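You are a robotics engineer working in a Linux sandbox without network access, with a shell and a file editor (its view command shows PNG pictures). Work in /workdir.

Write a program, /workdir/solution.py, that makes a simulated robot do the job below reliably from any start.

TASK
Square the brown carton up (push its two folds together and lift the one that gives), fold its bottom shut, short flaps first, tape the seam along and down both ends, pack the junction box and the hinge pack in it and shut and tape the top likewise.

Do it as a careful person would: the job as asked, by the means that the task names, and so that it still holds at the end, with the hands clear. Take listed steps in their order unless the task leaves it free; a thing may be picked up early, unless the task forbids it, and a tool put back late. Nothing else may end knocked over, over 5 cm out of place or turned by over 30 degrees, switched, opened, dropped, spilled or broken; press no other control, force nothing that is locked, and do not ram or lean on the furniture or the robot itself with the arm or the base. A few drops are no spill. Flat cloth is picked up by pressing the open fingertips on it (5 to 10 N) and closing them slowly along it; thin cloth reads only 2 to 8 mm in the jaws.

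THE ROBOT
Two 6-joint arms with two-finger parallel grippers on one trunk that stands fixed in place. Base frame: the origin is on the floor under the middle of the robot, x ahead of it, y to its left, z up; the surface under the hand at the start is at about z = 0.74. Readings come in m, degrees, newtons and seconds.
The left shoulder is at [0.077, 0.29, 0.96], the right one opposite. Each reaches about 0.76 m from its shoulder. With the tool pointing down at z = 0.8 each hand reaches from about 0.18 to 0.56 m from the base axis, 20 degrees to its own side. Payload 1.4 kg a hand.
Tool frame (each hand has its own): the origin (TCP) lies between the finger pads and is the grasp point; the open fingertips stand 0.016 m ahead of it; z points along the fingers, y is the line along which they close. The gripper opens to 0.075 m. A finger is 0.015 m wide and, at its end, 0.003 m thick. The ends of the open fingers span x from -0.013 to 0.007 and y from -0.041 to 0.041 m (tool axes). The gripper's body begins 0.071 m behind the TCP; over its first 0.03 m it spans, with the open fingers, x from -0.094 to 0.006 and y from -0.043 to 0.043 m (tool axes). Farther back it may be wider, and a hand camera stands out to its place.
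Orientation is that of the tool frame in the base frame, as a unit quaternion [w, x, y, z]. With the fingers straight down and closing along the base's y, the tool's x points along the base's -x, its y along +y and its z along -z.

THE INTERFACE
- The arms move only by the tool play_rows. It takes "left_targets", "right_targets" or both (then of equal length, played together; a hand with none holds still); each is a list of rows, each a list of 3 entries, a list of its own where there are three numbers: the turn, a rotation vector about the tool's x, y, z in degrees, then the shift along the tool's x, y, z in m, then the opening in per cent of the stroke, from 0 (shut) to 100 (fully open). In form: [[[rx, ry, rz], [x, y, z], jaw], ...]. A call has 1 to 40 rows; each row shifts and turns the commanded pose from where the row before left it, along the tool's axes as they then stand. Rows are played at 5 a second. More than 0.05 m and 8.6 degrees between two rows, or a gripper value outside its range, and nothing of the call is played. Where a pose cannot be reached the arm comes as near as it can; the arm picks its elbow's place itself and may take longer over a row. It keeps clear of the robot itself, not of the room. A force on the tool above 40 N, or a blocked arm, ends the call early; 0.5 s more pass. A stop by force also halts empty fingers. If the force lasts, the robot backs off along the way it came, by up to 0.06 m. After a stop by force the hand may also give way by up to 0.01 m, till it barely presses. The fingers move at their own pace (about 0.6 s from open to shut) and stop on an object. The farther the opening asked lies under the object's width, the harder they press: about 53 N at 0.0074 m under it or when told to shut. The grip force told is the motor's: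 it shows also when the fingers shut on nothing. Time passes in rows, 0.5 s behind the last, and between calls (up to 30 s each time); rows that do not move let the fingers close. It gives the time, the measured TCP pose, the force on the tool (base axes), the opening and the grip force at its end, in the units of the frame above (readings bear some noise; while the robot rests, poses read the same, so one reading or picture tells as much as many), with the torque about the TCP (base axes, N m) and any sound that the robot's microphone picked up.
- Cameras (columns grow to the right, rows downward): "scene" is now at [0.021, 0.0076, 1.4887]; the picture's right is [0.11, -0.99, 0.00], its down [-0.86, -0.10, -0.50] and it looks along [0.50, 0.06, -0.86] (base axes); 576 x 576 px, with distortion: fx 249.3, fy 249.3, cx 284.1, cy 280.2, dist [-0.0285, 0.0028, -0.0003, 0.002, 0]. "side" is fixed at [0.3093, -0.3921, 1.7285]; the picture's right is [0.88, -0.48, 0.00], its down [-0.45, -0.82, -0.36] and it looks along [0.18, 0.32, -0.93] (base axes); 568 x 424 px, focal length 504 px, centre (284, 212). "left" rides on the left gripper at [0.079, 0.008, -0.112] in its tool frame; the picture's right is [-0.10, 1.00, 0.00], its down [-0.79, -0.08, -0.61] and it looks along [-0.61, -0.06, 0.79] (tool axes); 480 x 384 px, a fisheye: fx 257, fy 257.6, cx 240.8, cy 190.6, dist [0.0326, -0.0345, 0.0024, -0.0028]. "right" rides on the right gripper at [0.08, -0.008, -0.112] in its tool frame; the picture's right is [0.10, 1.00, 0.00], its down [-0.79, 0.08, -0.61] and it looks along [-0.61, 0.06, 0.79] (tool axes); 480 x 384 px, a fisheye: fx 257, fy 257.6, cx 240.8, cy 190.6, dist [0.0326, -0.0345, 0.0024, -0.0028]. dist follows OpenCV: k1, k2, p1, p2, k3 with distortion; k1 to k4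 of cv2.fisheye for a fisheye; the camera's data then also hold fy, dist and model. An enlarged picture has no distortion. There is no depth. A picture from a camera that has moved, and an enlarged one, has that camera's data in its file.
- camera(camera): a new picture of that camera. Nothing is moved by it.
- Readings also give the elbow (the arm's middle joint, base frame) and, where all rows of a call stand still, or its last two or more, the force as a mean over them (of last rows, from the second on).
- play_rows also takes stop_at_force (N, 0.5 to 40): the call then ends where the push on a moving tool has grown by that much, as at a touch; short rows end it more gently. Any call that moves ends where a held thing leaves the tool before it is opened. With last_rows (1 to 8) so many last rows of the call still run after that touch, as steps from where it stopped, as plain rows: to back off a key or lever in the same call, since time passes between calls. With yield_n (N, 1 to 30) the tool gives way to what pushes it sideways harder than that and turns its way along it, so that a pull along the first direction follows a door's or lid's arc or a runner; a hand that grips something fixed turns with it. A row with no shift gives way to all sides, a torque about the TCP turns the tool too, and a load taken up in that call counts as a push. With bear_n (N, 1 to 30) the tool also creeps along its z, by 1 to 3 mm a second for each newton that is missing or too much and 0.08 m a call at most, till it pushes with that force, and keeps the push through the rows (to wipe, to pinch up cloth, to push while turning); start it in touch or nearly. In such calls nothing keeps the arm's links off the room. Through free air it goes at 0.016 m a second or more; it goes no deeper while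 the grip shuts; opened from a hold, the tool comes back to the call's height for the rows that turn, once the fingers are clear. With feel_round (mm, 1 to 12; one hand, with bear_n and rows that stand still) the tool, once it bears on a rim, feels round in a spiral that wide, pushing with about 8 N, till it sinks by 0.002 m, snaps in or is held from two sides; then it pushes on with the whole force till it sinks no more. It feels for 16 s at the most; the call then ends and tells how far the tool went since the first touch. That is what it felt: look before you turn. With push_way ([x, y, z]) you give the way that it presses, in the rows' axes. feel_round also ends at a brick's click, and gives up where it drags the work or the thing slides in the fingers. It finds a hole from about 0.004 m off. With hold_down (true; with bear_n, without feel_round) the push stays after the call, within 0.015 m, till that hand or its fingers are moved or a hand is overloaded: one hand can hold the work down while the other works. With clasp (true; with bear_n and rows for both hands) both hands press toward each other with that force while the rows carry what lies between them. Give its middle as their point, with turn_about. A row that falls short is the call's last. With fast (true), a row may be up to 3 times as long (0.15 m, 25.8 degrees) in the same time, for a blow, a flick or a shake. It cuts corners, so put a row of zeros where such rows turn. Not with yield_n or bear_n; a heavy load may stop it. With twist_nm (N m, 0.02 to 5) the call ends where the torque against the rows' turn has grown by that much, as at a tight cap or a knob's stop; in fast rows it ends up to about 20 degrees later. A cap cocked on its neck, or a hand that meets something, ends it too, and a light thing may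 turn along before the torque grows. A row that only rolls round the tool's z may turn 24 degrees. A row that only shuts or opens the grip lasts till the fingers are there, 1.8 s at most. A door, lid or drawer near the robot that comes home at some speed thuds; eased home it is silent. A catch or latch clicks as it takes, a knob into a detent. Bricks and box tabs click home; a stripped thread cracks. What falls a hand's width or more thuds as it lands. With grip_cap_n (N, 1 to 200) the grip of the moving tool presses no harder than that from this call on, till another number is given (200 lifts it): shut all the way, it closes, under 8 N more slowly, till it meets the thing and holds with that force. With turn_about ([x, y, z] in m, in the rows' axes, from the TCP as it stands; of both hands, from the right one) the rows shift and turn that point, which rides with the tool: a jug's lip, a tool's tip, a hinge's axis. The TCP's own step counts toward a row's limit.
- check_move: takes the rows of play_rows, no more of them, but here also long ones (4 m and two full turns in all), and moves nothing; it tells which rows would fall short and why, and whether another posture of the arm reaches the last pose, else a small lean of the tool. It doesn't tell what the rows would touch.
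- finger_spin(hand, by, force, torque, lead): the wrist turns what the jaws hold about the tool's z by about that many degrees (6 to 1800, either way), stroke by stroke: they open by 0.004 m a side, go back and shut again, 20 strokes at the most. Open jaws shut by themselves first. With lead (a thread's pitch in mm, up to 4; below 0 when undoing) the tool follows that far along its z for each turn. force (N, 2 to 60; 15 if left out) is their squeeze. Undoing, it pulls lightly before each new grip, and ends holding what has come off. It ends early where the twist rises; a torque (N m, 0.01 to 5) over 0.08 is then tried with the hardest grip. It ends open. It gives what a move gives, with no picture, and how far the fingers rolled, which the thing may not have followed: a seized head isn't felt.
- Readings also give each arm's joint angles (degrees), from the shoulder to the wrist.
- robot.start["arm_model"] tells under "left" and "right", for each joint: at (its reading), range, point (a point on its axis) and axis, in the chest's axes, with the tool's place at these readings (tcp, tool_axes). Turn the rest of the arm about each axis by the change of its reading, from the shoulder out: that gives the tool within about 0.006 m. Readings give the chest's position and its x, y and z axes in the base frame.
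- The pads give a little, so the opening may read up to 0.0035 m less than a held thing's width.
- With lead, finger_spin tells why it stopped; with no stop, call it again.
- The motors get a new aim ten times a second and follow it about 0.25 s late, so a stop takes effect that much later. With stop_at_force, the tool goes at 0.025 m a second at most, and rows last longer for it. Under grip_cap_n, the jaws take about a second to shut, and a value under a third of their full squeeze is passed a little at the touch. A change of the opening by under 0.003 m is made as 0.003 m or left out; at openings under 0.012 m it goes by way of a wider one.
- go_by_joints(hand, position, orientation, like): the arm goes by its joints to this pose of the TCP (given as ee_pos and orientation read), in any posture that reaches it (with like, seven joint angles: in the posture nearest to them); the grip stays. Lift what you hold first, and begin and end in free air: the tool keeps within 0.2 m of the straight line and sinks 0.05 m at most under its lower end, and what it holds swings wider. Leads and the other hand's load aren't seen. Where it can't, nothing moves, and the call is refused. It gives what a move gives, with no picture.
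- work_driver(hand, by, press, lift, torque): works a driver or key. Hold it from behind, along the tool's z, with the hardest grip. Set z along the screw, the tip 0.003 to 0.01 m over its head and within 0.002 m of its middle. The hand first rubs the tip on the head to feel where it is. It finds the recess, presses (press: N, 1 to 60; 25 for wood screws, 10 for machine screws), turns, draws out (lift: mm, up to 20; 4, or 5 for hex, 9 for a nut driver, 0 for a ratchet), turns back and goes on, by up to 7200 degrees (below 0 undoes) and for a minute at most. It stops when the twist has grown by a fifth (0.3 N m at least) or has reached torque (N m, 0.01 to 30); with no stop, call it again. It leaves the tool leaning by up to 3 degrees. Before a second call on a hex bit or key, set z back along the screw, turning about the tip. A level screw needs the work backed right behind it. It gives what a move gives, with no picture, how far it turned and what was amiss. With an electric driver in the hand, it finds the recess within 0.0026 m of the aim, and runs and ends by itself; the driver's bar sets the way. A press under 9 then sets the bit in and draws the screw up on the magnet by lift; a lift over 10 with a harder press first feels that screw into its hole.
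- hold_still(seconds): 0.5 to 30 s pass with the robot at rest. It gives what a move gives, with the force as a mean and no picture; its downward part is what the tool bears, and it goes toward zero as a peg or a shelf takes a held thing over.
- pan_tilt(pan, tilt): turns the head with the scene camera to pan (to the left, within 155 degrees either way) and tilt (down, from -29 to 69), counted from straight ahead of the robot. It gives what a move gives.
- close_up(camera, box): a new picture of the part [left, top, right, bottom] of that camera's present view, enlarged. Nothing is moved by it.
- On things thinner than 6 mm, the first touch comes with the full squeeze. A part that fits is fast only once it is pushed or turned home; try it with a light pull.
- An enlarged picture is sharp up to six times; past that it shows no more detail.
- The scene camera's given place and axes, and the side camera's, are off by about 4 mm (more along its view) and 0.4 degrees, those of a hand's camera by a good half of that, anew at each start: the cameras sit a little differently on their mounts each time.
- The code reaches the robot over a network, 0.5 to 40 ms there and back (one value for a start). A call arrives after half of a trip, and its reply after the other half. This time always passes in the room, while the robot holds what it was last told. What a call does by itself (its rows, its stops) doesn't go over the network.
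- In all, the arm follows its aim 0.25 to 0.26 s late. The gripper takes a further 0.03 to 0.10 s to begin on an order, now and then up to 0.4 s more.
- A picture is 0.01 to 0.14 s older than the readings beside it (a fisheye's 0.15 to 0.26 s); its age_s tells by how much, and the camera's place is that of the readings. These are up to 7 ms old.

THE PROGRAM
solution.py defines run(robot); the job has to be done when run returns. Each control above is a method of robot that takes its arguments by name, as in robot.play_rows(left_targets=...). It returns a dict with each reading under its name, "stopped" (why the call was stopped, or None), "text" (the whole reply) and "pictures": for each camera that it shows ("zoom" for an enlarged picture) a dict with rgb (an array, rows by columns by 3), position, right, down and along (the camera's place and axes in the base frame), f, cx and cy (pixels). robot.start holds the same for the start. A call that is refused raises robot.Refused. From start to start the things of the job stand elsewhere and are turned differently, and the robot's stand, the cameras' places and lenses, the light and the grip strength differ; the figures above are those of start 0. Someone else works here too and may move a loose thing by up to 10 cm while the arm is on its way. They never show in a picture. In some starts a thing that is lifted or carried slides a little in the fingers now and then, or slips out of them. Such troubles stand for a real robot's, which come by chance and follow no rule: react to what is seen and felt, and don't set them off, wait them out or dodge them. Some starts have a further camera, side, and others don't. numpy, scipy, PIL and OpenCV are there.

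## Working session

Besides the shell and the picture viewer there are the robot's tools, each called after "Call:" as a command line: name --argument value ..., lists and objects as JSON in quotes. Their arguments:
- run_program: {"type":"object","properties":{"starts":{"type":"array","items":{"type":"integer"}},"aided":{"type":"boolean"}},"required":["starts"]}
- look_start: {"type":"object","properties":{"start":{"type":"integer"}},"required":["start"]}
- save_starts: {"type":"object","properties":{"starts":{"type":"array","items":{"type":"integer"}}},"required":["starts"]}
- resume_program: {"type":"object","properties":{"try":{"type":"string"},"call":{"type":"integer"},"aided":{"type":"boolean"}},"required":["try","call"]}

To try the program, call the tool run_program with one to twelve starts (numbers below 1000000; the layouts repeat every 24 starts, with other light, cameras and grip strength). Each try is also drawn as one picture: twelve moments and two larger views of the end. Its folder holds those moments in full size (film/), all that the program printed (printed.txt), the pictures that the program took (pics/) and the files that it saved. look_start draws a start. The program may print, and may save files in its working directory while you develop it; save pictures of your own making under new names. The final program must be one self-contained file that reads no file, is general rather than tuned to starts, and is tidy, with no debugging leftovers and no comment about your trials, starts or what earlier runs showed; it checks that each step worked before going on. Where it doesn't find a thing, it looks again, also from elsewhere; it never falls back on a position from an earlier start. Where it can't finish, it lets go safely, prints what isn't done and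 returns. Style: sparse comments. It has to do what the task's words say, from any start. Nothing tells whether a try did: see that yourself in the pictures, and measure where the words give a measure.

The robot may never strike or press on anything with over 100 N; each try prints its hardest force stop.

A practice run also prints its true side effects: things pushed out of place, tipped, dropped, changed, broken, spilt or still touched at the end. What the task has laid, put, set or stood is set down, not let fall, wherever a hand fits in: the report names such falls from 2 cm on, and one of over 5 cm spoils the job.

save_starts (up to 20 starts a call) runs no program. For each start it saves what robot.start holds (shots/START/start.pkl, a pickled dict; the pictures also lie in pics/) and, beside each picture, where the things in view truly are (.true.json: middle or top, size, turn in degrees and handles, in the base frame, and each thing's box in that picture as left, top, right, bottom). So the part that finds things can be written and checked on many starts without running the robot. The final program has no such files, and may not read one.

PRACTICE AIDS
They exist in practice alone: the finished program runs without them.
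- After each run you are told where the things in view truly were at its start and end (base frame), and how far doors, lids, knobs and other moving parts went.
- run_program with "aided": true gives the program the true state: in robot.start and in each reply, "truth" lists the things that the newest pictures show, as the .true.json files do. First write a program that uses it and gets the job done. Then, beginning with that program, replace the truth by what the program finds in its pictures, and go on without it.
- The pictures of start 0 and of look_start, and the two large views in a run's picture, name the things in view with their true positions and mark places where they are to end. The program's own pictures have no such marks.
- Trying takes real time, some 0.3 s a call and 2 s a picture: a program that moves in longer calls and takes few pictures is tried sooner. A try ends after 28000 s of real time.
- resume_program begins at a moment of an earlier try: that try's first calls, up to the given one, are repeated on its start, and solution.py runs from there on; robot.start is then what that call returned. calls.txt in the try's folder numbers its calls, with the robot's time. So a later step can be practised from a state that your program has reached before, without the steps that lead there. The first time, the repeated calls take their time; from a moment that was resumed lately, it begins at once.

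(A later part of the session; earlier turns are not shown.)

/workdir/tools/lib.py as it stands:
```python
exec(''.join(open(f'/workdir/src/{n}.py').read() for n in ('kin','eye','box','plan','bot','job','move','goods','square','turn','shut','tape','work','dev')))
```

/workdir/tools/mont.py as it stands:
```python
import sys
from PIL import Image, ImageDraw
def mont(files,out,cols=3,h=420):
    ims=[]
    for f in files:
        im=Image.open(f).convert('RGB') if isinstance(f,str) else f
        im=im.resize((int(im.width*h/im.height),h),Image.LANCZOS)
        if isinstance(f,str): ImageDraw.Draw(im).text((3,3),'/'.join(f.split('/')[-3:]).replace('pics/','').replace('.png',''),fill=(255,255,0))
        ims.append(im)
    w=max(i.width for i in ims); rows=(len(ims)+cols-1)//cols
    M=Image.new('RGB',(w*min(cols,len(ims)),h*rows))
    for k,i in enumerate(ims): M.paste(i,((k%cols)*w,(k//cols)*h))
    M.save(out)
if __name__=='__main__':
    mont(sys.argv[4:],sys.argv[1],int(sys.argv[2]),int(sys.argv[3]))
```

```bash
cd /workdir && cat src/move.py src/goods.py src/shut.py src/box.py
```

```text
ORIGIN = np.zeros(3)
REST = {s: pose((0.36, k * 0.27 - 0.05, 1.03), down(-k * 15, 35)) for s, k in SIGN.items()}
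GUN_PARTS = (ORIGIN, (0.064, 0.013, 0.016)), ((0.126, 0.027, 0), (0.055, 0.055, 0.029)), ((0.21, -0.022, 0), (0.038, 0.025, 0.029))
TRUNK = pose(Z * 0.7), vec(0.155, 0.33, 0.22)


def tries(count, trouble):
    """Counts the tries at a step and halts the job when they are used up."""
    yield from range(count)
    raise Halt(trouble)


class Mover(Job):
    """Moves the hands clear of what is known to stand on the bench."""

    def fixtures(self):
        return [self.leaflet] + [(self.G @ pose(p), vec(*half)) for p, half in GUN_PARTS]

    def around(self, *carton, but=None):
        solids = [(pose((0.5, 0, self.z - 0.1)), vec(1, 1, 0.1)), TRUNK, *self.fixtures()[:1 if but == "gun" else None]]
        solids += [solid for name, solid in self.things.items() if name != but]
        if carton:
            K, angle, flaps = carton
            solids += [(K @ P, half) for n, (P, half) in enumerate(boards(angle, flaps)) if n - 4 != but]
        return solids

    def route(self, side, B, solids, jaw):
        """Of a few ways to B, the one least likely to touch anything or to run a joint into its limit."""
        bot = self.bot
        A, openings = bot.cmd[side], (bot.opening(side), max(jaw * 0.00075, bot.opening(side) * bool(len(bot.cargo[side]))))
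        best = np.inf, None
        clear = lambda T, up, back: shifted(T @ pose(-Z * back), Z * up)
        ways = [[]] + [[clear(T, up, back) for T in ends] for up, back in ((0, 0.05), (0.06, 0), (0.06, 0.05), (0.13, 0), (0.1, 0.09)) for ends in ((A,), (B,), (A, B))]
        ways += [[*way[:1], REST[side], *way[1:]] for way in ways[::3]]
        for way in ways:
            path = [A]
            for T in way + [B]:
                path += bot.swing(side, T, path[-1])
            risk = 0.03 * len(path)
            if risk < best[0]:
                fine = np.linspace(path[:-1], path[1:], 3, endpoint=False).reshape(-1, 4, 4)
                gap = np.min([clearance(side, fine, solids, opening, bot.cargo[side]) for opening in openings], 0)
                risk += np.exp(-gap / 0.008).sum() + 0.1 * np.maximum(4 - ik(side, np.array(path))[1], 0).sum()
                best = min(best, (risk, path[1:], gap.min()), key=lambda found: found[0])
        if best[0] > 4 or best[2] < 0: print("!! route", side, round(best[0], 1), round(best[2] * 1000))
        return best[1]

    def travel(self, solids, jaws=None, **goals):
        self.bot.play(**{s: self.route(s, T, solids, (jaws or {}).get(s, self.bot.jaw[s])) for s, T in goals.items()}, jaws=jaws, rest=1)

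    def stand_back(self):
        self.travel(self.around(*self.carton), **PARK)

    def rest(self):
        self.travel(self.around(*self.carton), **REST)

    def recover(self):
        """Lets go of the card and draws both hands back."""
        bot = self.bot
        for s in SIDES:
            with suppress(Stopped):
                bot.load[s], bot.cargo[s] = (0.0, TIP), np.zeros((0, 3))
                bot.go(s, bot.hand(s))
                if not bot.jaw[s] and bot.opening(s) > 0.001:
                    bot.grip(s, min(100, bot.opening(s) / 0.00075 + 25))
                bot.go(s, shifted(bot.hand(s) @ pose(-Z * 0.025), Z * 0.035), speed=0.06)
        with suppress(Stopped):
            self.rest()

    @contextmanager
    def guarded(self):
        try:
            yield
        except Stopped as why:
            print("!! recover", str(why)[:30])
            self.recover()


def lowered(P):
    return [shifted(P, Z * h) for h in (0.04, 0.012, 0)]


class Packer(Mover):
    """Handles the things that go into the carton."""

    def parking(self, name, half, zones):
        """The best place for a thing in the left hand's reach and out of the zones, and by how much it beats the present one."""
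        others = [solid for n, solid in self.things.items() if n != name]
        spots = grid(self.z + half[2])[120:500:8, 680::8].reshape(-1, 3)
        places = np.array([self.things[name][0]] + [pose(p, rot(Z, heading(p - BASE["left"]))) for p in spots])
        points = carried(places, np.r_[CUBE, [Y, -Y]] * half * (1, 1, 0) - Z * half[2])
        x, y, _ = np.moveaxis(at(inv(self.bench), points), -1, 0)
        far = np.linalg.norm((places[:, :3, 3] - BASE["left"])[:, :2], axis=1)
        lacks = [0.02 - np.minimum(x, -y).min(1), abs(far - 0.47) - 0.12] + [gap - distance(points, solids).min(1) for gap, solids in ((0.025, zones), (0.04, others + [self.leaflet]))]
        cost = np.maximum(lacks, 0).T @ (4, 1, 1, 2) + 0.02 * abs(far - 0.45) + 0.01 * np.linalg.norm(places[:, :3, 3] - places[0, :3, 3], axis=1)
        return places[1 + cost[1:].argmin()], cost[0] - cost[1:].min()

    def draw(self, name):
        """Draws a far thing nearer under the pad of the upper finger."""
        bot, (P, half), solids, options = self.bot, self.things[name], self.around(*self.carton, but=name), []
        for s in SIDES:
            back = unit((BASE[s] - P[:3, 3]) * (1, 1, 0))
            pull = unit(unit((BASE["left"] - P[:3, 3]) * (1, 1, 0)) + 0.3 * back)
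            for lean in (30, 40, 50, 60):
                gap = min(0.045, (2 * half[2] - 0.009) / arc(1, lean)[1])
                p = P[:3, 3] + Z * half[2] + back * max(0, min(half[:2] / (abs(back @ P[:3, :2]) + 1e-9)) - arc(gap, lean)[0])
                for flip in (1, -1):
                    pad = vec(0, -flip * gap / 2, 0.016)
                    ends = np.array([tip(p + d, down(heading(-back) + flip * 90, lean, heading(-back)), pad) for d in (Z * 0.035 + back * 0.012, ORIGIN, pull * 0.09)])
                    options.append((min(ease(s, ends, solids[1:], gap).min(), 0.5) - lean / 60, s, pad, pull, ends))
        score, s, pad, pull, (over, on, end) = max(options, key=lambda option: option[0]); print("draw", s, round(score, 2), pad, on[:3, 2].round(2))
        self.travel(solids + [(P, half)], {s: abs(pad[1]) / 0.000375}, **{**REST, s: over})
        bot.go(s, shifted(over, -Z * 0.03), shifted(on, Z * 0.005), shifted(on, -Z * 0.006), pressing(s, on, -Z * 4, pad), speed=0.04, rest=1); gt(name, s, pad)
        bot.go(s, pressing(s, on, pull * 2 - Z * 5, pad), pressing(s, end, pull * 2 - Z * 5, pad), speed=0.05); gt(name, s, pad)
        bot.go(s, bot.hand(s), shifted(bot.hand(s), Z * 0.06))
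        self.things[name] = shifted(P, pull * 0.08), half

    def slots(self, K, half, far):
        """Ways of a thing onto the carton's floor along its far or near wall, leaned to give the fingers room."""
        floor = pose(at(K, -Y * (CREASES[1] - BOARD / 2)), rot(Z, heading(K[:3, 0])))
        across = np.cross(K[:3, 3] - BASE["left"], Z)
        ends = [floor @ pose((u, far * (0.033 - half[1]), 0.003), rot(X, far * lean)) @ pose((0, far * half[1], half[2])) for u in (-0.03, -0.022) for lean in (12, 16, 20)]
        return [[blend(pose(at(floor, (-0.012, 0, 0.225)), rot(across, lean) @ Q[:3, :3]), Q, t) for t in (0, 0.5, 0.85, 1)] for lean in (15, 30, 45) for Q in ends]

    def grasp(self, P, half, ways, solids):
        """The best grip across a thing's width for taking it from P along one of the ways."""
        options = [(along, lean, flip) for along in (0, -0.012, 0.012, -0.024) for lean in range(-24, 62, 6) for flip in (0, 180)]
        grips = np.array([pose(R=rot(Z, flip)) @ pose((along, 0, half[2] - 0.007 - abs(lean) / 8000), down(0, lean)) for along, lean, flip in options])
        alike = P, P @ pose(R=rot(Z, 180))
        take = np.min([[ease("left", shifted(Q, Z * h) @ grips, solids, 0.075) for Q in alike] for h in (0, 0.05)], 0)
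        score = np.array([np.min([take.max(0), *(ease("left", Q @ grips, solids, 2 * half[1] + 0.008) for Q in way)], 0) for way in ways])
        way, grip = np.unravel_index(np.argmax(np.minimum(score, 0.7) - [abs(along) * 8 + abs(lean) / 500 for along, lean, _ in options]), score.shape); print("grasp", score[way, grip].round(2), way, options[grip])
        return score[way, grip], alike[take[:, grip].argmax()], grips[grip], ways[way]

    def carry(self, name, ways):
        """Takes a thing along one of the ways with the left hand and sets it down. False if no grip serves."""
        bot, (P, half), solids = self.bot, self.things[name], self.around(*self.carton, but=name)
        score, P, grip, way = self.grasp(P, half, ways, solids)
        if score < 0.2:
            return False
        self.travel(solids + [(P, half)], dict(left=100), right=REST["right"], left=shifted(P, Z * 0.05) @ grip)
        cam = self.glance("left")
        if cv2.mean(cam["wood"], cover(cam, [at(P, CUBE[1::2] * half)]))[0] > 0.35:
            raise Stopped("the thing has been moved")
        bot.go("left", P @ grip, speed=0.07)
        bot.grip("left", 0, grip_cap_n=18); st("taken", "left")
        if abs(bot.opening("left") - 2 * half[1]) > 0.008:
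            raise Stopped("the grip has missed")
        bot.load["left"], bot.cargo["left"] = (1.3, inv(grip)[:3, 3]), at(inv(grip), CUBE * half)
        try:
            self.set_down(grip, way, solids)
        except Stopped:
            if not bot.jaw["left"] and bot.opening("left") > 0.02:
                self.set_down(grip, lowered(P), solids)
            raise
        self.things[name] = way[-1], half
        return True

    def park(self, name, zones, anyway=False):
        for _ in range(6):
            self.travel(self.around(*self.carton), left=PARK["left"], right=REST["right"])
            P, half = self.good(name)
            Q, gain = self.parking(name, half, zones)
            if gain < 0.015 and not anyway:
                return
            with self.guarded():
                if self.carry(name, [lowered(Q)]):
                    anyway = False
                else:
                    self.draw(name)

    def pack(self, name, far):
        for _ in tries(6, f"the {name} does not go into the carton"):
            self.travel(self.around(*self.carton), left=PARK["left"])
            K = self.see()[0]
            with self.guarded():
                if self.carry(name, self.slots(K, self.good(name)[1], far)):
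                    del self.things[name]; gt(name)
                    return
                self.park(name, [(K, vec(0.15, 0.1, 0.12))], anyway=True)

    def set_down(self, grip, way, solids):
        bot = self.bot
        bot.go("left", shifted(bot.hand("left"), Z * 0.035))
        self.travel(solids, left=way[0] @ grip)
        bot.go("left", *[Q @ grip for Q in way[1:-1]], speed=0.08)
        bot.go("left", way[-1] @ grip, speed=0.03); st("down", "left")
        if bot.opening("left") < 0.02:
            raise Stopped("the thing has left the hand")
        bot.load["left"], bot.cargo["left"] = (0.0, TIP), np.zeros((0, 3))
        bot.grip("left", min(100, (bot.opening("left") + 0.009) / 0.00075))
        bot.go("left", bot.cmd["left"] @ pose(-Z * 0.03), speed=0.04)
        bot.go("left", *[Q @ grip @ pose(-Z * 0.015) for Q in way[-3::-1]])


ENDS = dict(left=7, right=5)
ROLLED = 63


def rim(K, angle, i):
    """The middle of the crease of the standing carton's upper flap i; x points inward and z up."""
    W = K @ boards(angle, ())[i % 4][0]
    return pose(at(W, Y * CREASES[i % 2]), rot(Z, heading(W[:3, 2])))


def astride(flip, lean, tilt):
    """The tool in the axes of a rim, closing across it."""
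    return rot(Y, -lean) @ down(flip * 90, tilt)


class Closer(Turner):
    """Shuts the upper end of the standing carton."""

    holding = None

    def fold(self, K, angle, flaps, top=100):
        """Folds both short flaps in, each with the pad of an open finger."""
        bot, start = self.bot, min(flaps[5], flaps[7])

        def hand(s, tilt, a, gap=0.002, force=0.0):
            E = rim(K, angle, ENDS[s])
            R = E[:3, :3] @ astride(SIGN[s], np.interp(a, (0, 60), (25, 35)), tilt)
            point = vec(0.006 * np.clip(tilt / 20, 0, 1), SIGN[s] * 0.019, 0.016)
            T = tip(at(E, rot(Y, a) @ (-gap, -SIGN[s] * 0.022, 0.051)), R, point)
            return pressing(s, T, E[:3, :3] @ rot(Y, max(a - 10, 0)) @ X * force, point) if force else T, point

        def felt(s):
            x, _, z = at(inv(rim(K, angle, ENDS[s])) @ bot.hand(s), hand(s, tilts[s], 0)[1])
            return vec(z - 0.002, x)

        options = np.arange(0, 45, 4)
        tilts = {s: options[np.argmax(np.min([ease(s, np.array([hand(s, tilt, a)[0] for tilt in options]), self.around(K, angle, bent(flaps, {5: a, 7: a}), but=i), 0.038)
                                              for a in np.linspace(start, top, 4)], 0))] for s, i in ENDS.items()}; print("fold", tilts)
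        ready = {s: hand(s, tilts[s], flaps[i], 0.013)[0] for s, i in ENDS.items()}
        self.travel(self.around(K, angle, flaps), dict.fromkeys(SIDES, 85), **{s: shifted(T, Z * 0.05) for s, T in ready.items()})
        bot.play(**{s: bot.line(s, T, speed=0.06) for s, T in ready.items()})
        bot.play(**{s: bot.line(s, hand(s, tilts[s], start, force=1)[0], speed=0.03) for s in SIDES}, jaws=dict.fromkeys(SIDES, 51)); st("touch", *SIDES)
        now, force = start, 2.5
        for _ in range(14):
            aim = min(now + 14, top)
            bot.play(**{s: [blend(bot.cmd[s], hand(s, tilts[s], aim, force=force)[0], t) for t in (0.5, 1)] for s in SIDES})
            now = heading(felt("left") + felt("right")); st(f"fold {now:.0f} {force:.1f}", *SIDES)
            force = np.clip(force + np.clip((aim - now - 3) / 5, -1, 2), 1, 8)
            if now > top - 6:
                break
        self.robot.hold_still(seconds=3)
        bot.play(**{s: [hand(s, tilts[s], top - 25 * t, force=force * max(0, 0.6 - t))[0] for t in np.linspace(0.2, 1, 5)] for s in SIDES})
        bot.play(**{s: bot.line(s, shifted(bot.cmd[s], Z * 0.075), speed=0.07) for s in SIDES}); st("released", *SIDES)

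    def nip(self, K, angle, flaps):
        """Squeezes the right short flap toward its wall so that it stays down."""
        bot, E = self.bot, rim(K, angle, 5)
        options = [(lean, tilt, aside) for lean in (10, 15, 20) for tilt in range(-16, 33, 4) for aside in (0, 0.012, 0.024, 0.036)]
        hand = lambda lean, tilt, aside, inside, h, wide: tip(at(E, (inside, aside, h)), E[:3, :3] @ astride(-1, lean, tilt), vec(0, wide / 2, 0.016))
        way = (0.036, 0.055, 0.056), (0.036, -0.042, 0.056), (0.028, -0.042, 0.029)
        solids = self.around(K, angle, bent(flaps, {5: 180, 7: 95}))
        score = np.min([ease("right", np.array([hand(*o, *w) for o in options]), solids, w[2] + 0.012) for w in way], 0); print("nip", score.max().round(2), options[score.argmax()])
        over, deep, shut = (hand(*options[score.argmax()], *w) for w in way)
        self.travel(self.around(K, angle, flaps), dict(right=75), right=over)
        bot.go("right", pressing("right", deep, -Z * 2), speed=0.04, rest=1); st("deep", *SIDES)
        if bot.force("right")[2] > 12:
            raise Stopped("the hand does not get astride the wall")
        bot.settle(right=deep)
        bot.go("right", shifted(bot.cmd["right"], (shut - deep)[:3, 3]), jaw=39, rest=25, grip_cap_n=200); st("nipped", *SIDES)
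        bot.go("right", deep, over, jaw=75, speed=0.05); st("free", *SIDES)

    def pinch(self, K, angle, flaps, i):
        """Pinches a long flap at its right corner; gives the hand's way between two angles of the flap."""
        bot, E, flip = self.bot, rim(K, angle, i), i - 5
        hand = lambda lead, tilt, a: E @ pose(rot(Y, a) @ (0, -0.086 * flip, 0.057), astride(flip, -max(a, lead), tilt))
        options = [(lead, tilt) for lead in (-12, 0, 12, 24) for tilt in range(0, 100, 5)]
        score = np.min([ease("right", np.array([hand(*o, a) for o in options]) @ pose(-Z * back), self.around(K, angle, bent(flaps, {i: a}), but=i), wide)
                        for a, back, wide in ((flaps[i], 0.05, 0.04), (flaps[i], 0, 0.04), (30, 0.05, 0.02), (45, 0, 0), (ROLLED, 0, 0))], 0)
        score = np.minimum(score, 1) - [abs(lead) / 150 + abs(tilt - 65) / 500 for lead, tilt in options]; print("roll", score.max().round(2), options[score.argmax()])
        way = lambda a: hand(*options[score.argmax()], a)
        self.travel(self.around(K, angle, flaps), dict(right=53), right=way(flaps[i]) @ pose(-Z * 0.05))
        bot.go("right", way(flaps[i]), speed=0.06)
        bot.grip("right", 0, grip_cap_n=45); st("pinch", *SIDES)
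        return lambda a, b, down: [pressing("right", way(a + t * (b - a)), -Z * np.interp(t, (0, 1), down), ORIGIN) for t in np.linspace(0, 1, 2 + int(abs(b - a) / 5))]

    def lid_hold(self, K, h, aside=0.0, u=-0.068):
        return tip(at(K, (u, HEIGHT + h, aside)), down(heading(K[:3, 0]) + 22, np.interp(np.linalg.norm(K[:2, 3] - BASE["left"][:2]), (0.52, 0.56), (50, 60))), vec(0.006, 0, 0.016))

    def straddle(self, K, angle, flaps):
        aside = FLAP / 2 * (np.sin(np.radians(flaps[4])) - np.sin(np.radians(flaps[6])))
        self.travel(self.around(K, angle, flaps), dict(left=100), left=self.lid_hold(K, 0.08, aside)); st("over", "left")
        self.bot.go("left", self.lid_hold(K, 0.045, aside), self.lid_hold(K, 0.035), speed=0.04); st("astride", "left")

    def press(self, K):
        """Presses both long flaps flat with the left hand and keeps it there."""
        self.bot.go("left", pressing("left", self.lid_hold(K, 0.015), -Z * 6), speed=0.04, jaw=75); st("on", "left")
        self.bot.go("left", pressing("left", self.lid_hold(K, 0), -Z * 16), speed=0.05, jaw=55, rest=1); st("on", "left")

    def shut(self, spot):
        """Folds the short flaps and then the long ones, each time going on from what is seen; ends with the left hand on the lid."""
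        for _ in tries(14, "the flaps do not stay shut"):
            self.see()
            if self.pressed():
                return
            leaning = self.bot.force("left")[2] > 10 and not self.holding
            if not (leaning or self.holding):
                self.turn_to(spot, -107, 1.6)
            K, angle, flaps = self.carton
            (far, right, near, left), after = flaps[4:], {}
            with self.guarded():
                if leaning:
                    self.lift_off()
                    after = {4: min(far, 50), 6: min(near, 50)}
                elif max(far, near) < 22 and min(left, right) < 45:
                    self.fold(K, angle, flaps)
                    after = {5: 55, 7: 55}
                elif far < 22:
                    self.hold_down(-0.025)
                    (self.nip if right < 80 else self.roll_far)(K, angle, flaps)
                    after = {5: 90, 7: 102} if right < 80 else {4: 32}
                else:
                    if near < 22:
                        self.hold_down(0.005)
                    (self.roll_near if near < 42 else self.straddle)(K, angle, flaps)
                    self.press(self.carton[0])
                    after = dict.fromkeys(range(4, 8), 90)
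            self.carton = *self.carton[:2], bent(flaps, after)

    def recover(self):
        self.holding = None
        super().recover()

    def hold_down(self, aside):
        """Holds the left short flap down with the left fingertips, so far beyond its middle."""
        bot, (K, angle, flaps) = self.bot, self.carton
        F = rim(K, angle, 7)
        if not self.holding:
            stations = [(at(F, (0.034, v, h)), self.around(K, angle, bent(flaps, {4: far, 5: 90, 6: near}), but=7))
                        for v, h, far, near in ((-0.025, 0.004, 40, 0), (-0.025, 0.004, 64, 0), (0.005, 0.004, 31, 40), (0.005, 0.07, 31, 40))]
            self.holding = attitude("left", stations, like=down(heading(F[:3, 0]) + 22, 50))[0], None; print("hold", self.holding[0][:, 2].round(1), self.holding[0][:, 0].round(1))
        L, before = self.holding
        hold = lambda v, h: touch(at(F, (0.034, v, h)), Z, L)
        if before == aside:
            return
        if before is None:
            self.travel(self.around(K, angle, flaps), dict(left=0), left=hold(aside, 0.07))
        else:
            bot.go("left", hold(before, 0.016), speed=0.04)
        over = hold(aside, 0.016 + 0.034 / np.tan(np.radians(np.clip(flaps[7], 45, 90))))
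        bot.go("left", over, speed=0.05, rest=1)
        fix = (over - bot.hand("left"))[:3, 3] * (1, 1, 0)
        bot.go("left", shifted(hold(aside, 0), fix), pressing("left", shifted(hold(aside, -0.005), fix), -Z * 3), speed=0.04); st("held", "left")
        self.holding = L, aside

    def let_go(self):
        self.bot.grip("right", 25)
        self.bot.go("right", self.bot.cmd["right"] @ pose(-Z * 0.055)); st("free", *SIDES)

    def roll_far(self, K, angle, flaps):
        way = self.pinch(K, angle, flaps, 4)
        self.bot.play(right=way(flaps[4], ROLLED, (0, 2.5)), rest=20); st("rolled", *SIDES)
        self.bot.play(right=way(ROLLED, 32, (2.5, 0)))
        self.let_go()

    def roll_near(self, K, angle, flaps):
        """Rolls the near flap in and keeps it there till the left hand has caught both long flaps."""
        bot, way = self.bot, self.pinch(K, angle, flaps, 6)
        bot.play(right=way(flaps[6], 42, (0, 3.5))); st("rolled", *SIDES)
        if self.holding:
            bot.go("left", shifted(bot.hand("left") @ pose(-Z * 0.035), Z * 0.055), speed=0.06); st("out", *SIDES)
            self.holding = None
        bot.play(right=way(42, ROLLED, (3.5, 4))); st("rolled", *SIDES)
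        self.straddle(*self.see((K, angle, bent(flaps, {6: ROLLED}))))
        bot.play(right=way(ROLLED, 45, (4, 0))); st("back", *SIDES)
        self.let_go()

    def pressed(self):
        """Whether the left hand rests on the flat lid."""
        K, _, flaps = self.carton
        u, h, aside = at(inv(K) @ self.bot.hand("left"), TIP)
        return min(flaps[4], flaps[6]) > 75 and abs(h - HEIGHT) < 0.012 and abs(aside) < 0.017 and abs(u) < 0.095

    def lift_off(self):
        self.bot.go("left", self.bot.hand("left"), shifted(self.bot.hand("left"), Z * 0.08)); st("off")
        self.rest()


LONG, SHORT, FLAP, BOARD = 0.2, 0.14, 0.0714, 0.0035
CREASES = (0.0456, 0.0418)
HEIGHT = CREASES[0] + BOARD / 2


def boards(angle, flaps):
    """The carton's walls, bottom flaps and top flaps as (pose, half sizes); x runs along a long wall, y from bottom to top."""
    c, s = arc(SHORT, angle)
    a, b = vec(-LONG - c, 0, -SHORT) / 2, vec(LONG - c, 0, -SHORT) / 2
    ring = [a, b, b + vec(c, 0, s), a + vec(c, 0, s), a]
    walls, lids = [], []
    for i in range(4):
        along = unit(ring[i + 1] - ring[i])
        W = pose((ring[i] + ring[i + 1]) / 2, frame(np.cross(along, Y), Y)) @ pose(-Z * BOARD / 2)
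        walls.append((W, vec((LONG, SHORT)[i % 2] / 2, CREASES[i % 2], BOARD / 2)))
    for i, bend in enumerate(flaps):
        (W, half), end = walls[i % 4], 1 if i > 3 else -1
        lids.append((W @ pose(Y * end * half[1], rot(X, end * bend)) @ pose(Y * end * FLAP / 2), vec(half[0] - 0.003, FLAP / 2, BOARD / 2)))
    return walls + lids


def upended(K, angle, flaps):
    """The same carton, its other end counted as the top."""
    return K @ pose(R=rot(Z, 180)), 180 - angle, flaps[[4, 7, 6, 5, 0, 3, 2, 1]]


def bent(flaps, changes):
    return np.array([changes.get(i, a) for i, a in enumerate(flaps)], float)
```

```bash
cd /workdir && cat tools/sum.py; for s in 16 8 6; do echo == $s; grep -n -B6 -A8 "left the" runs/113_start$s/out.txt | cut -c1-400 | tail -40; done
```

```text
#!/usr/bin/env python3
"""sum.py [pattern] [n] [run]: last n filtered lines of each start of the newest run, and v/a.png of each start's last zoom"""
import sys,glob,re,subprocess
pat=sys.argv[1] if len(sys.argv)>1 else '!!|HALT|Error'
n=int(sys.argv[2]) if len(sys.argv)>2 else 10
run=sys.argv[3] if len(sys.argv)>3 else sorted(glob.glob('/workdir/runs/*'))[-1].split('/')[-1][:3]
last=[]
for d in sorted(glob.glob(f'/workdir/runs/{run}*')):
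    L=[re.sub(r'\[ ','[',re.sub(' +',' ',l.strip()))[:90] for l in open(d+'/out.txt') if re.search(pat,l)]
    print('##',d.split('/')[-1],f'({len(L)})',' | '.join(L[-n:]))
    last+=sorted(glob.glob(d+'/pics/*zoom.png'),key=lambda f:int(f.split('/')[-1].split('_')[0]))[-1:]
subprocess.run(['python3','/workdir/tools/mont.py','/workdir/v/a.png',str(min(6,len(last))),'280',*last])
== 16
113-[261] see [ 0.532 -0.034] -103 err [-1 1 -4] [0 0 0] a 90/92 f [90 90 90 90]/[90 90 90 90]
114-astray [ 2. -1.]
115-gun 41.0
116-267 handle R-622,113,-43 F-1,1,1 o22
117-swung 1.0
118-273 lifted K 534 -35 -103 roller 588 -33 -322 hat 88 87 51 F 1 1 -5 
119:*thud, thud !! stopped stopped in row 10 (right hand): the held thing left the tool; the commanded pose is now th
120-!! recover stopped in row 10 (right hand)
121-[282] see [ 0.532 -0.019] -107 err [-1 1 -4] [0 0 0] a 92/92 f [90 90 90 90]/[90 90 90 90]
122-taped 0.02
123-[284] see [ 0.532 -0.019] -107 err [-1 1 -4] [0 0 0] a 91/92 f [90 90 90 90]/[90 90 90 90]
124-285 over K534,-20,857 ypr73,0,-90 a88 L64,-123,2 F-7,0,-2 o75
125-286 astride L62,-80,2 F5,-1,1 o75
126-287 on L70,-47,0 F0,0,6 o56
127-288 on L69,-39,3 F1,-2,20 o41
== 8
89-gun 52.0
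90-191 handle R317,110,135 F0,0,2 o22
91-swung 1.0
92-197 lifted K 466 6 -109 roller 153 -30 -356 hat 117 91 52 F 0 0 -6 
93-199 over K 466 6 -109 roller -3 40 4 hat 67 36 91 F 1 0 -1 
94-(3 13 6 | 6 -15 4)<10,0>(5 12 4 | 5 -7 5)*rip <-1,2>(-11 11 -1 | 4 -6 -2)<2,2>(-15 11 -3 | -3 -5 -5)<-0,1>(-4 11 0 | -5 -4 -2)*rip <0,0>(9 12 1 | -3 -4 3)*rip <-1,-0>(24 12 2 | -2 -5 4)*rip <0,-0>(37 13 1 | -2 -5 4)*rip <-1,-1>(52 13 1 | -1 -6 2)*rip <-1,-0>(69 12 -3 | 1 -6 0)<-0,-1>(80 13 -1 | -1 -6 -1)*rip (94 13 -5 | 0 -6 -2)(99 17 -10 | 4 2 -5)(131 14 -13 | 5 -2 -6)(129 -21 -3 | 0 0 5)(119 
95:!! stopped stopped in row 3 (right hand): the held thing left the tool; the commanded pose is now the
96-!! recover stopped in row 3 (right hand):
97-[250] see [0.453 0.01 ] -112 err [-4 -2 0] [0 0 0] a 92/91 f [90 90 89 90]/[90 90 90 90]
98-taped 1.0
99-252 ready K458,13,861 ypr-112,0,-90 a89 L-122,-21,-47 F1,0,2 o0 R133,-17,35 F1,0,2 o0
100-253 turned -42 K459,14,861 ypr-44,0,-90 a89 L-129,-18,-52 F0,-2,0 o0 R128,-20,40 F-6,0,0 o0
101-[254] see [0.454 0.012] -44 err [-6 -2 0] [0 0 0] a 91/91 f [90 90 90 90]/[90 90 90 90]
102-255 ready L-59,-18,90 F0,1,1 o0 R50,-18,-105 F0,-1,1 o0
103-256 turned 48 K463,20,861 ypr48,0,-90 a89 L-66,-19,102 F2,-2,-2 o0 R42,-20,-101 F-8,-1,1 o0
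== 6
16-grasp -0.12 0 (-0.012, 54, 0)
17-draw left 0.0 [ 0.     -0.0225  0.016 ] [ 0.43 -0.26 -0.87]
18-74 hinge pack 595,-29,761 -88.0 0 pad 1,4,7 F 1,1,5 
19-75 hinge pack 516,17,761 -88.0 0 pad 1,6,6 F 4,-3,4 
20-grasp 1.19 0 (0, 36, 0)
21-82 taken L-258,-148,-76 F0,0,2 o50
22:!! stopped stopped in row 5 (left hand): the held thing left the tool; the commanded pose is now the 
23-!! recover stopped in row 5 (left hand): 
24-grasp 1.19 0 (0, 36, 0)
25-97 taken L-257,-148,-76 F-1,0,1 o50
26-101 down L-441,-126,-75 F0,0,1 o50
27-[107] see [ 0.498 -0.285] -123 err [ 2 1 -8] [0 0 0] a 3/2 f [0 0 0 0]/[0 0 0 0]
28-slide 14 {'right': ([0.0, -0.03], 14)}
29-[112] see [ 0.48 -0.191] -122 err [ 1 1 -8] [0 0 0] a 3/2 f [0 0 0 0]/[0 0 0 0]
30-[113] see [ 0.48 -0.192] -122 err [ 1 1 -8] [0 0 0] a 3/2 f [0 0 0 0]/[0 0 0 0]
--
123-293 on L-74,-43,-4 F1,0,7 o56
124-294 on L-71,-34,-8 F0,0,20 o41
125-[295] see [ 0.49 -0.061] -106 err [ 1 3 -8] [0 0 1] a 91/92 f [90 90 90 90]/[90 90 90 90]
126-astray [ 2. -2.]
127-gun 38.0
128-301 handle R580,118,47 F0,0,2 o22
129:!! stopped stopped in row 8 (right hand): the held thing left the tool; the commanded pose is now the
130-!! recover stopped in row 8 (right hand):
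131-[311] see [ 0.49 -0.061] -106 err [ 2 3 -8] [0 0 0] a 91/92 f [90 90 90 90]/[90 90 90 90]
132-taped 0.68
133-[313] see [ 0.49 -0.061] -106 err [ 1 4 -8] [0 0 0] a 91/92 f [90 90 90 90]/[90 90 90 90]
134-314 over L-70,-121,2 F-5,2,-1 o75
135-315 astride L-69,-78,-1 F-1,0,1 o75
136-316 on L-74,-43,-3 F-1,1,5 o56
137-317 on L-71,-34,-6 F2,0,20 o41
```

```bash
cd /workdir && ls runs/113_start16 | grep -v "^see\|^roll\|^butt"; ls runs/113_start16/film; cat runs/113_start16/printed.txt | head; sed -n 268,284p runs/113_start16/calls.txt | cut -c1-250; cat tools/off.py; grep -l "left the tool" runs/*/out.txt | wc -l; grep -c "left the tool" runs/1[01]*/out.txt
```

```text
calls.txt
film
film.png
log.pkl
out.txt
pics
printed.txt
solution.py
00_0s.png
01_21s.png
02_49s.png
03_80s.png
04_104s.png
05_132s.png
06_169s.png
07_217s.png
08_273s.png
09_361s.png
10_447s.png
11_529s.png
268 476.4 s play_rows
269 478.6 s play_rows
270 480.6 s play_rows
271 480.7 s camera
272 481.8 s play_rows
273 483.6 s play_rows
274 486.6 s play_rows
275 487.4 s go_by_joints
276 488.2 s go_by_joints
277 489.0 s play_rows
278 490.6 s play_rows
279 491.4 s play_rows
280 492.9 s play_rows
281 496.1 s play_rows
282 496.2 s close_up
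283 496.6 s close_up
284 496.7 s close_up
exec(open('/workdir/tools/lib.py').read())
import glob
class Fake:
    Refused=Exception
    def __init__(s,r): s.start=r
def offline(prefix,n):
    global RESUME
    log=pickle.load(open(sorted(glob.glob(f'/workdir/runs/{prefix}*'))[0]+'/log.pkl','rb'))
    RESUME=[l for l in log if l['n']<=n][-1]
    b,j=begin(Fake(dict(RESUME['r'],pictures={})))
    b.fresh=set(RESUME['fresh'])
    return b,j
def logof(prefix):
    return pickle.load(open(sorted(glob.glob(f'/workdir/runs/{prefix}*'))[0]+'/log.pkl','rb'))
def truths(n):
    T={}
    for f in glob.glob(f'/workdir/shots/{n}/pics/*.true.json'):
        d=json.load(open(f))
        for t in (d if isinstance(d,list) else d.get('things',[])): T[t['name']]=t
    return T
12
runs/100_start0/out.txt:0
runs/101_start0/out.txt:0
runs/102_start1/out.txt:0
runs/102_start16/out.txt:0
runs/102_start18/out.txt:0
runs/102_start3/out.txt:0
runs/103_start1/out.txt:0
runs/103_start16/out.txt:0
runs/103_start18/out.txt:0
runs/103_start3/out.txt:0
runs/103_start6/out.txt:0
runs/104_start3/out.txt:0
runs/105_start0/out.txt:0
runs/105_start1/out.txt:0
runs/105_start16/out.txt:0
runs/105_start18/out.txt:0
runs/105_start3/out.txt:0
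runs/105_start6/out.txt:2
runs/106_start0/out.txt:0
runs/106_start1/out.txt:1
runs/106_start18/out.txt:0
runs/106_start3/out.txt:4
runs/107_start3/out.txt:1
runs/108_start3/out.txt:0
runs/109_start3/out.txt:0
runs/110_start3/out.txt:0
runs/111_start3/out.txt:0
runs/112_start3/out.txt:0
runs/113_start0/out.txt:1
runs/113_start1/out.txt:0
runs/113_start16/out.txt:1
runs/113_start18/out.txt:0
runs/113_start6/out.txt:2
runs/113_start8/out.txt:1
```

```bash
cd /workdir && cat src/eye.py src/plan.py
```

```text
def view(cam):
    return pose(cam["position"], frame(cam["along"], cam["down"]))


def placed(cam, T):
    return dict(cam, position=T[:3, 3], right=T[:3, 0], down=T[:3, 1], along=T[:3, 2])


def project(cam, P):
    x, y, z = np.moveaxis(at(inv(view(cam)), P), -1, 0)
    if cam.get("model") == "fisheye":
        r = np.hypot(x, y) + 1e-12
        t = np.minimum(np.arctan2(r, z), 1.3)
        s = t * np.polyval([*cam["dist"][::-1], 1], t * t) / r
        x, y = x * s, y * s
    else:
        x, y = x / z, y / z
        if "dist" in cam:
            k1, k2, p1, p2, k3 = cam["dist"]
            r = x * x + y * y
            s = np.polyval([k3, k2, k1, 1], r)
            x, y = x * s + 2 * p1 * x * y + p2 * (r + 2 * x * x), y * s + p1 * (r + 2 * y * y) + 2 * p2 * x * y
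    return np.stack([cam["cx"] + cam["f"] * x, cam["cy"] + cam.get("fy", cam["f"]) * y], -1) - 0.5


def sample(cam, P, image=None):
    """The picture's colours at a grid of points, and where it shows them."""
    uv = project(cam, P).astype(np.float32)
    image = cam["rgb"] if image is None else image
    h, w = image.shape[:2]
    seen = (uv[..., 0] > 1) & (uv[..., 0] < w - 2) & (uv[..., 1] > 1) & (uv[..., 1] < h - 2)
    if cam.get("model") == "fisheye":
        seen &= np.hypot(uv[..., 0] - cam["cx"], uv[..., 1] - cam["cy"]) < cam["f"]
    return cv2.remap(image, uv[..., 0], uv[..., 1], cv2.INTER_LINEAR, borderMode=cv2.BORDER_REPLICATE), seen


CELL = 0.00125
CORNER = vec(0.1, -0.85)


def grid(z):
    x, y = np.meshgrid(CORNER[0] + CELL * np.arange(680), CORNER[1] + CELL * np.arange(1120), indexing="ij")
    return np.stack([x, y, np.full_like(x, z)], -1)


def mosaic(cams, z):
    G = grid(z)
    top = np.zeros(G.shape, np.uint8)
    for cam in cams:
        image, seen = sample(cam, G)
        top[seen] = image[seen]
    return top


def grain(rgb):
    g = np.log(rgb.astype(np.float32).sum(-1) + 20)
    return np.clip(cv2.GaussianBlur(g, (0, 0), 1.2) - cv2.GaussianBlur(g, (0, 0), 5), -0.08, 0.08)


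def nudged(T, d):
    return pose(T[:3, 3] + d[:3], expm(d[3:6]) @ T[:3, :3])


def locate(cam, top, z, usable, reaches=(44, 8, 3)):
    """Matches a hand picture to the table's grain: the camera as it truly stands, table points and their pixels."""
    G, ref, half = grid(z), grain(top), 16
    for reach in reaches:
        image, seen = sample(cam, G)
        ray = G - cam["position"]
        seen &= np.linalg.norm(ray, axis=-1) < 2.2 * abs(ray[0, 0, 2])
        good = cv2.erode((seen & usable).astype(np.uint8), np.ones((2 * half, 2 * half), np.uint8))
        mine, m = grain(image), half + reach
        a, b = [], []
        for i in range(m, G.shape[0] - m, 14):
            for j in range(m, G.shape[1] - m, 14):
                if not good[i, j]:
                    continue
                score = cv2.matchTemplate(ref[i - m:i + m + 1, j - m:j + m + 1], mine[i - half:i + half + 1, j - half:j + half + 1], cv2.TM_CCOEFF_NORMED)
                p, q = np.unravel_index(score.argmax(), score.shape)
                if score[p, q] > (0.55 if reach > 10 else 0.75) and 0 < p < 2 * reach and 0 < q < 2 * reach:
                    peak = [(s[2] - s[0]) / (4 * s[1] - 2 * s[0] - 2 * s[2] + 1e-9) for s in (score[p - 1:p + 2, q], score[p, q - 1:q + 2])]
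                    a.append(G[i, j])
                    b.append(G[i, j] + CELL * vec(p - reach + peak[0], q - reach + peak[1], 0))
        if len(a) < 15:
            return None
        a, b = np.array(a), np.array(b)
        keep = cv2.findHomography(a[:, :2] * 1000, b[:, :2] * 1000, cv2.RANSAC, 3 if reach > 10 else 1.2)[1].ravel() > 0
        if keep.sum() < 15:
            return None
        points, pixels, V = b[keep], project(cam, a[keep]), view(cam)
        fit = least_squares(lambda d: np.r_[(project(placed(cam, nudged(V, d)), points) - pixels).ravel(), d[:3] * 50, d[3:] * 10], np.zeros(6), loss="soft_l1")
        cam = placed(cam, nudged(V, fit.x))
    return cam, points, pixels


def truer(side, q, arm):
    """The tool's true pose at read joint angles."""
    T = fk(side, q + slip(side, q, arm))
    return shifted(T, arm[9:18].reshape(3, 3) @ (at(T, -TCP) - BASE[side] - AMID))


def joints(side, T, arm):
    q = ik(side, shifted(T, -arm[9:18].reshape(3, 3) @ (at(T, -TCP) - BASE[side] - AMID)))[0]
    return q - slip(side, q - slip(side, q - arm[:6], arm), arm)


def calibrate(scene, z, shots, doubt):
    """Fits the scene camera's place, the table's height, each arm's errors and its camera's mount to matched pictures."""
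    arms = [np.r_[vec(0.01, 0.01, 0.015), k * vec(0.05, 0.04, 0.05), [0.009 * k] * 3, [0.005 * k] * 9, [0.002] * 3, [0.004] * 3] for k in doubt]
    spread = np.r_[[0.004] * 3, [0.007] * 3, 0.01, *arms, ([0.0008] * 3 + [0.003] * 3) * len(shots)]

    def errors(x, side, q, mount, cam, points, pixels):
        eye, some = scene["position"] + x[:3], slice(None, None, len(points) // 30 + 1)
        ray = (points[some] - scene["position"]) @ expm(x[3:6]).T
        T = nudged(truer(side, q, x[7:]), x[31:]) @ nudged(mount, x[25:])
        return (project(placed(cam, T), eye + ray * (z + x[6] - eye[2]) / ray[:, 2:]) - pixels[some]).ravel() / 0.35

    x = np.zeros(len(spread))
    for n in range(5):
        H, g = np.diag(spread ** -2), x / spread ** 2
        for i, shot in enumerate(shots):
            mine = np.r_[:7, 7 + 24 * SIDES.index(shot[0]) + np.arange(24), 55 + 6 * i + np.arange(6)]
            r = errors(x[mine], *shot)
            J = np.array([errors(x[mine] + d, *shot) - r for d in np.eye(len(mine)) * 1e-6]) / 1e-6
            weighed = J / np.hypot(1, r / 3 * (n > 1))
            H[np.ix_(mine, mine)] += weighed @ J.T
            g[mine] += weighed @ r
        x -= np.linalg.solve(H, g)
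    return placed(scene, nudged(view(scene), x)), z + x[6], dict(left=x[7:31], right=x[31:55])


TINTS = dict(wood=(0, 0), card=(0.045, 0.14), tape=(0.29, 0.62), red=(0.93, -0.03), grey=(-0.11, -0.125), blue=(-0.3, -0.38))


def tint(rgb):
    return -np.diff(np.log(cv2.GaussianBlur(rgb.astype(np.float32), (0, 0), 1.3) + 3))


def shade(rgb):
    return np.dstack([tint(rgb), np.log(cv2.GaussianBlur(rgb.sum(-1, dtype=np.float32), (0, 0), 0.8) + 20) / 5])


def commonest(tints):
    tints = tints.reshape(-1, 2)
    mode = np.median(tints, 0)
    for _ in range(6):
        mode = np.median(tints[np.linalg.norm(tints - mode, axis=1) < 0.06], 0)
    return mode


def kinds(rgb, wood):
    """Masks of the stuffs in a picture, told by their tint against the bench's."""
    nearest = np.linalg.norm((tint(rgb) - wood)[..., None, :] - np.float32(list(TINTS.values())), axis=-1).argmin(-1)
    return {name: np.float32(nearest == i) for i, name in enumerate(TINTS)}


def front_edge(top, stuff, start):
    """The first long step along the bench's grain on the way from start to the robot; its x points into the bench."""
    bare = (cv2.erode(stuff["wood"], np.ones((25, 25))) > 0) & (grid(0)[..., 0] > start[0] - 0.1)
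    dx, dy = np.gradient(grain(top))
    yaws = np.degrees(np.angle(((dx + 1j * dy)[bare] ** 2).sum())) / 2 + np.arange(-3, 3.1, 0.5)
    back, shades, steps = np.arange(0, 0.45, 0.002), np.dstack([shade(cv2.medianBlur(top, 9)), stuff["grey"]]), []
    lattice = np.stack(np.broadcast_arrays(-back[:, None], np.linspace(-0.4, 0.45, 120), 0), -1)
    for yaw in yaws:
        i, j = np.moveaxis(np.float32((at(pose(start, rot(Z, yaw)), lattice)[..., :2] - CORNER) / CELL), -1, 0)
        strip = cv2.remap(shades, j, i, cv2.INTER_NEAREST)
        steps.append(np.percentile(np.linalg.norm((strip[6:] - strip[:-6])[..., :3], axis=-1) + 0.04 * strip[6:, :, 3], 30, axis=1))
    first = np.argmax(np.max(steps, 0) > 0.035)
    return pose(start, rot(Z, yaws[np.array(steps)[:, first:first + 3].sum(1).argmax()])) @ pose(-X * back[first + 6])


def cover(cam, shapes):
    mask = np.zeros(cam["rgb"].shape[:2], np.uint8)
    for points in shapes:
        cv2.fillConvexPoly(mask, cv2.convexHull(np.int32(project(cam, points) * 16)), 1, shift=4)
    return mask


def covered(cam, shapes, weight):
    mask = cover(cam, shapes)
    return cv2.mean(weight, mask)[0] * cv2.countNonZero(mask)


def contrast(cam, ring):
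    """How plainly the picture changes across a chain of edges, from 0 to 1."""
    ends = project(cam, ring)
    along = np.diff(ends, axis=0)[:, None]
    across = along[..., ::-1] * (2, -2) / np.linalg.norm(along, axis=-1, keepdims=True)
    spots = ends[:-1, None] + along * np.linspace(0.05, 0.95, 20)[:, None]
    a, b = (cv2.remap(cam["shade"], np.float32(spots + k * across), None, cv2.INTER_LINEAR, borderMode=cv2.BORDER_REPLICATE) for k in (1, -1))
    return np.tanh(np.linalg.norm(a - b, axis=-1) / 0.15).mean()


def lifted(cam, pixel, z):
    ray = view(cam)[:3, :3] @ ((pixel[0] + 0.5 - cam["cx"]) / cam["f"], (pixel[1] + 0.5 - cam["cy"]) / cam["f"], 1)
    return cam["position"] + ray * (z - cam["position"][2]) / ray[2]


def climb(score, x, steps):
    simplex = np.r_[np.zeros((1, len(x))), np.eye(len(x))]
    fit = minimize(lambda d: -score(x + d * steps), simplex[0], method="Nelder-Mead", options=dict(initial_simplex=simplex, xatol=0.03, fatol=np.inf))
    return -fit.fun, x + fit.x * steps


def seek(cam, score, clue, middle, size, yaws, tries=1):
    """The x, y and yaw with the best score, for a thing whose middle lies near the densest places of the clue."""
    wide = size * cam["f"] / 0.8
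    density, starts = cv2.blur(cv2.blur(clue, (int(wide),) * 2, borderType=cv2.BORDER_CONSTANT), (int(wide / 2),) * 2), []
    for _ in range(tries):
        pixel = cv2.minMaxLoc(density)[3]
        cv2.circle(density, pixel, int(wide / 2), 0, -1)
        starts += [vec(*(lifted(cam, pixel, middle[2]) - rot(Z, yaw) @ middle)[:2], yaw) for yaw in yaws]
    steps = vec(0.012, 0.012, 8)
    best = max((climb(score, x, steps) for x in sorted(starts, key=score)[-3:]), key=lambda found: found[0])
    return climb(score, best[1], -steps / 3)


def slip(side, q, arm):
    """How far the joints truly stand from their readings: offsets, droop, and a shift of the tool as far as the posture allows."""
    points, axes, T = chain(side, q)
    J = np.c_[np.cross(axes, T[:3, 3] - points), axes]
    step = J @ np.linalg.solve(J.T @ J + 0.007 * np.eye(6), np.r_[arm[6:9], 0, 0, 0])
    return arm[:6] + droop(q) + step / max(1, abs(step).max() / 0.08)
LIMB = 0.04
CUBE = np.array([(x, y, z) for x in (-1, 1) for y in (-1, 1) for z in (-1, 1)])
ATTITUDES = np.array([down(yaw, lean, toward) for lean in range(0, 95, 10)
                      for toward in np.linspace(-180, 180, 1 + round(30 * np.sin(np.radians(lean))), endpoint=False)
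                      for yaw in range(-180, 180, 15)])


def hull(opening):
    """Points on the hand in tool axes, and the room that each should have."""
    points = []
    for s in (-1, 1):
        for d in (0.012, 0.027, 0.042, 0.058, 0.074):
            points += [(x, s * (opening / 2 + 0.003 + 0.31 * d), 0.016 - d) for x in np.linspace(0.006, -0.004 - 1.23 * d, 2 + int(d / 0.018))]
        points += [(x, s * y, z) for x in (-0.094, -0.06, -0.027, 0.006) for y in (0.015, 0.043) for z in (-0.073, -0.097)]
        points += [(x, s * 0.018, z) for x in (0.035, 0.068, 0.1) for z in (-0.107, -0.137)]
    points += [(x - 0.044, y, z) for x, y in zip(*arc(0.034, np.arange(0, 360, 60))) for z in (-0.13, -0.165, -0.195)]
    points = np.array(points)
    return points, np.minimum(0.22 * np.hypot(points[:, 0], points[:, 2] - 0.016), 0.02)


def carried(T, points):
    return points @ np.swapaxes(T[..., :3, :3], -1, -2) + T[..., None, :3, 3]


def distance(points, solids):
    least = np.full(points.shape[:-1], np.inf)
    for P, half in solids:
        d = abs(at(inv(P), points)) - half
        least = np.minimum(least, np.linalg.norm(np.maximum(d, 0), axis=-1) + np.minimum(d.max(-1), 0))
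    return least


def room(T, solids, opening=0.0):
    """The hand's clearance at poses T; 1 is ample, 0 is a touch."""
    points, need = hull(opening)
    return (distance(carried(T, points), solids) / need).min(-1)


def forearm(side, T):
    """The middles of balls of radius LIMB that fill the forearm and the wrist."""
    q = ik(side, T)[0]
    out = np.stack([np.cos(q[..., 0]), np.sin(q[..., 0]), 0 * q[..., 0]], -1)
    way = lambda pitch: out * np.cos(pitch)[..., None] - Z * np.sin(pitch)[..., None]
    elbow = BASE[side] + 0.02 * out + UPPER * way(q[..., 1] - np.pi / 2)
    fore, pitch = FORE * way(q[..., 1] + q[..., 2] - FORE_BEND), q[..., 1:4].sum(-1)
    wrist = elbow + fore + WRIST * way(pitch)
    return np.stack([elbow + t * fore for t in (0.4, 0.6, 0.8, 1)] + [wrist, wrist + 0.045 * way(pitch - np.pi / 2)], -2)


def ease(side, T, solids, opening=0.0):
    score = ik(side, T)[1] / 18
    fine = score > 0
    score[fine] = np.min([score[fine], room(T[fine], solids, opening), (distance(forearm(side, T[fine]), solids).min(-1) - LIMB) / 0.02], 0)
    return score


def clearance(side, T, solids, opening, cargo):
    points = np.r_[hull(opening)[0], [TIP + Y * opening / 2, TIP - Y * opening / 2], cargo]
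    return np.minimum(distance(carried(T, points), solids).min(-1), distance(forearm(side, T), solids).min(-1) - LIMB)


def tips(p, R, point=TIP):
    T = np.tile(np.eye(4), (len(R), 1, 1))
    T[:, :3, :3], T[:, :3, 3] = R, p - R @ point
    return T


def touch(p, normal, R):
    """The pose in which the shut fingertips touch a face at p."""
    return tip(p + normal * (abs(normal @ R) @ (0.006, 0.003, 0)), R)


def attitude(side, stations, opening=0.0, like=None, among=ATTITUDES):
    """The one attitude of the tool that best serves all (tip place, solids) stations."""
    score = np.full(len(among), 1.0)
    for p, _ in stations:
        score = np.minimum(score, ik(side, tips(p, among))[1] / 18)
    for p, solids in stations:
        fine = score > min(0.3, score.max() - 0.01)
        score[fine] = np.minimum(score[fine], room(tips(p, among[fine]), solids, opening))
        score[~fine] -= 9
    best = np.argmax(score + (0 if like is None else 0.1 * np.einsum("nij,ij->n", among, like)))
    return among[best], score[best]


def reaching(side, R, *points):
    """The attitude R, leaned outward no more than it takes to reach the points."""
    axis = np.cross(points[0] - BASE[side], Z)
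    return max((rot(axis, lean) @ R for lean in range(0, 40, 4)), key=lambda R: min(10, *(ik(side, tip(p, R))[1] for p in points)))


def body(T):
    return [(T @ pose((-0.044, 0, -0.12)), vec(0.05, 0.045, 0.07)), (T @ pose((-0.035, 0, -0.035)), vec(0.045, 0.06, 0.03))]


def limbs(side, T, opening):
    """Clouds of points whose hulls hold the arm and the hand."""
    points, balls = hull(opening)[0], forearm(side, T)
    x, y, z = points.T
    hand = [at(T, points[part]) for part in ((z > -0.08) & (y > 0), (z > -0.08) & (y < 0), (z < -0.06) & (x < 0.01), (z < -0.1) & (x > -0.02))]
    elbow = 3 * balls[0] - 2 * balls[1]
    return [(np.array(part)[:, None] + CUBE * pad).reshape(-1, 3)
            for parts, pad in ((hand, 0.008), (([BASE[side], elbow], [elbow, balls[3]], balls[3:]), LIMB)) for part in parts]
```

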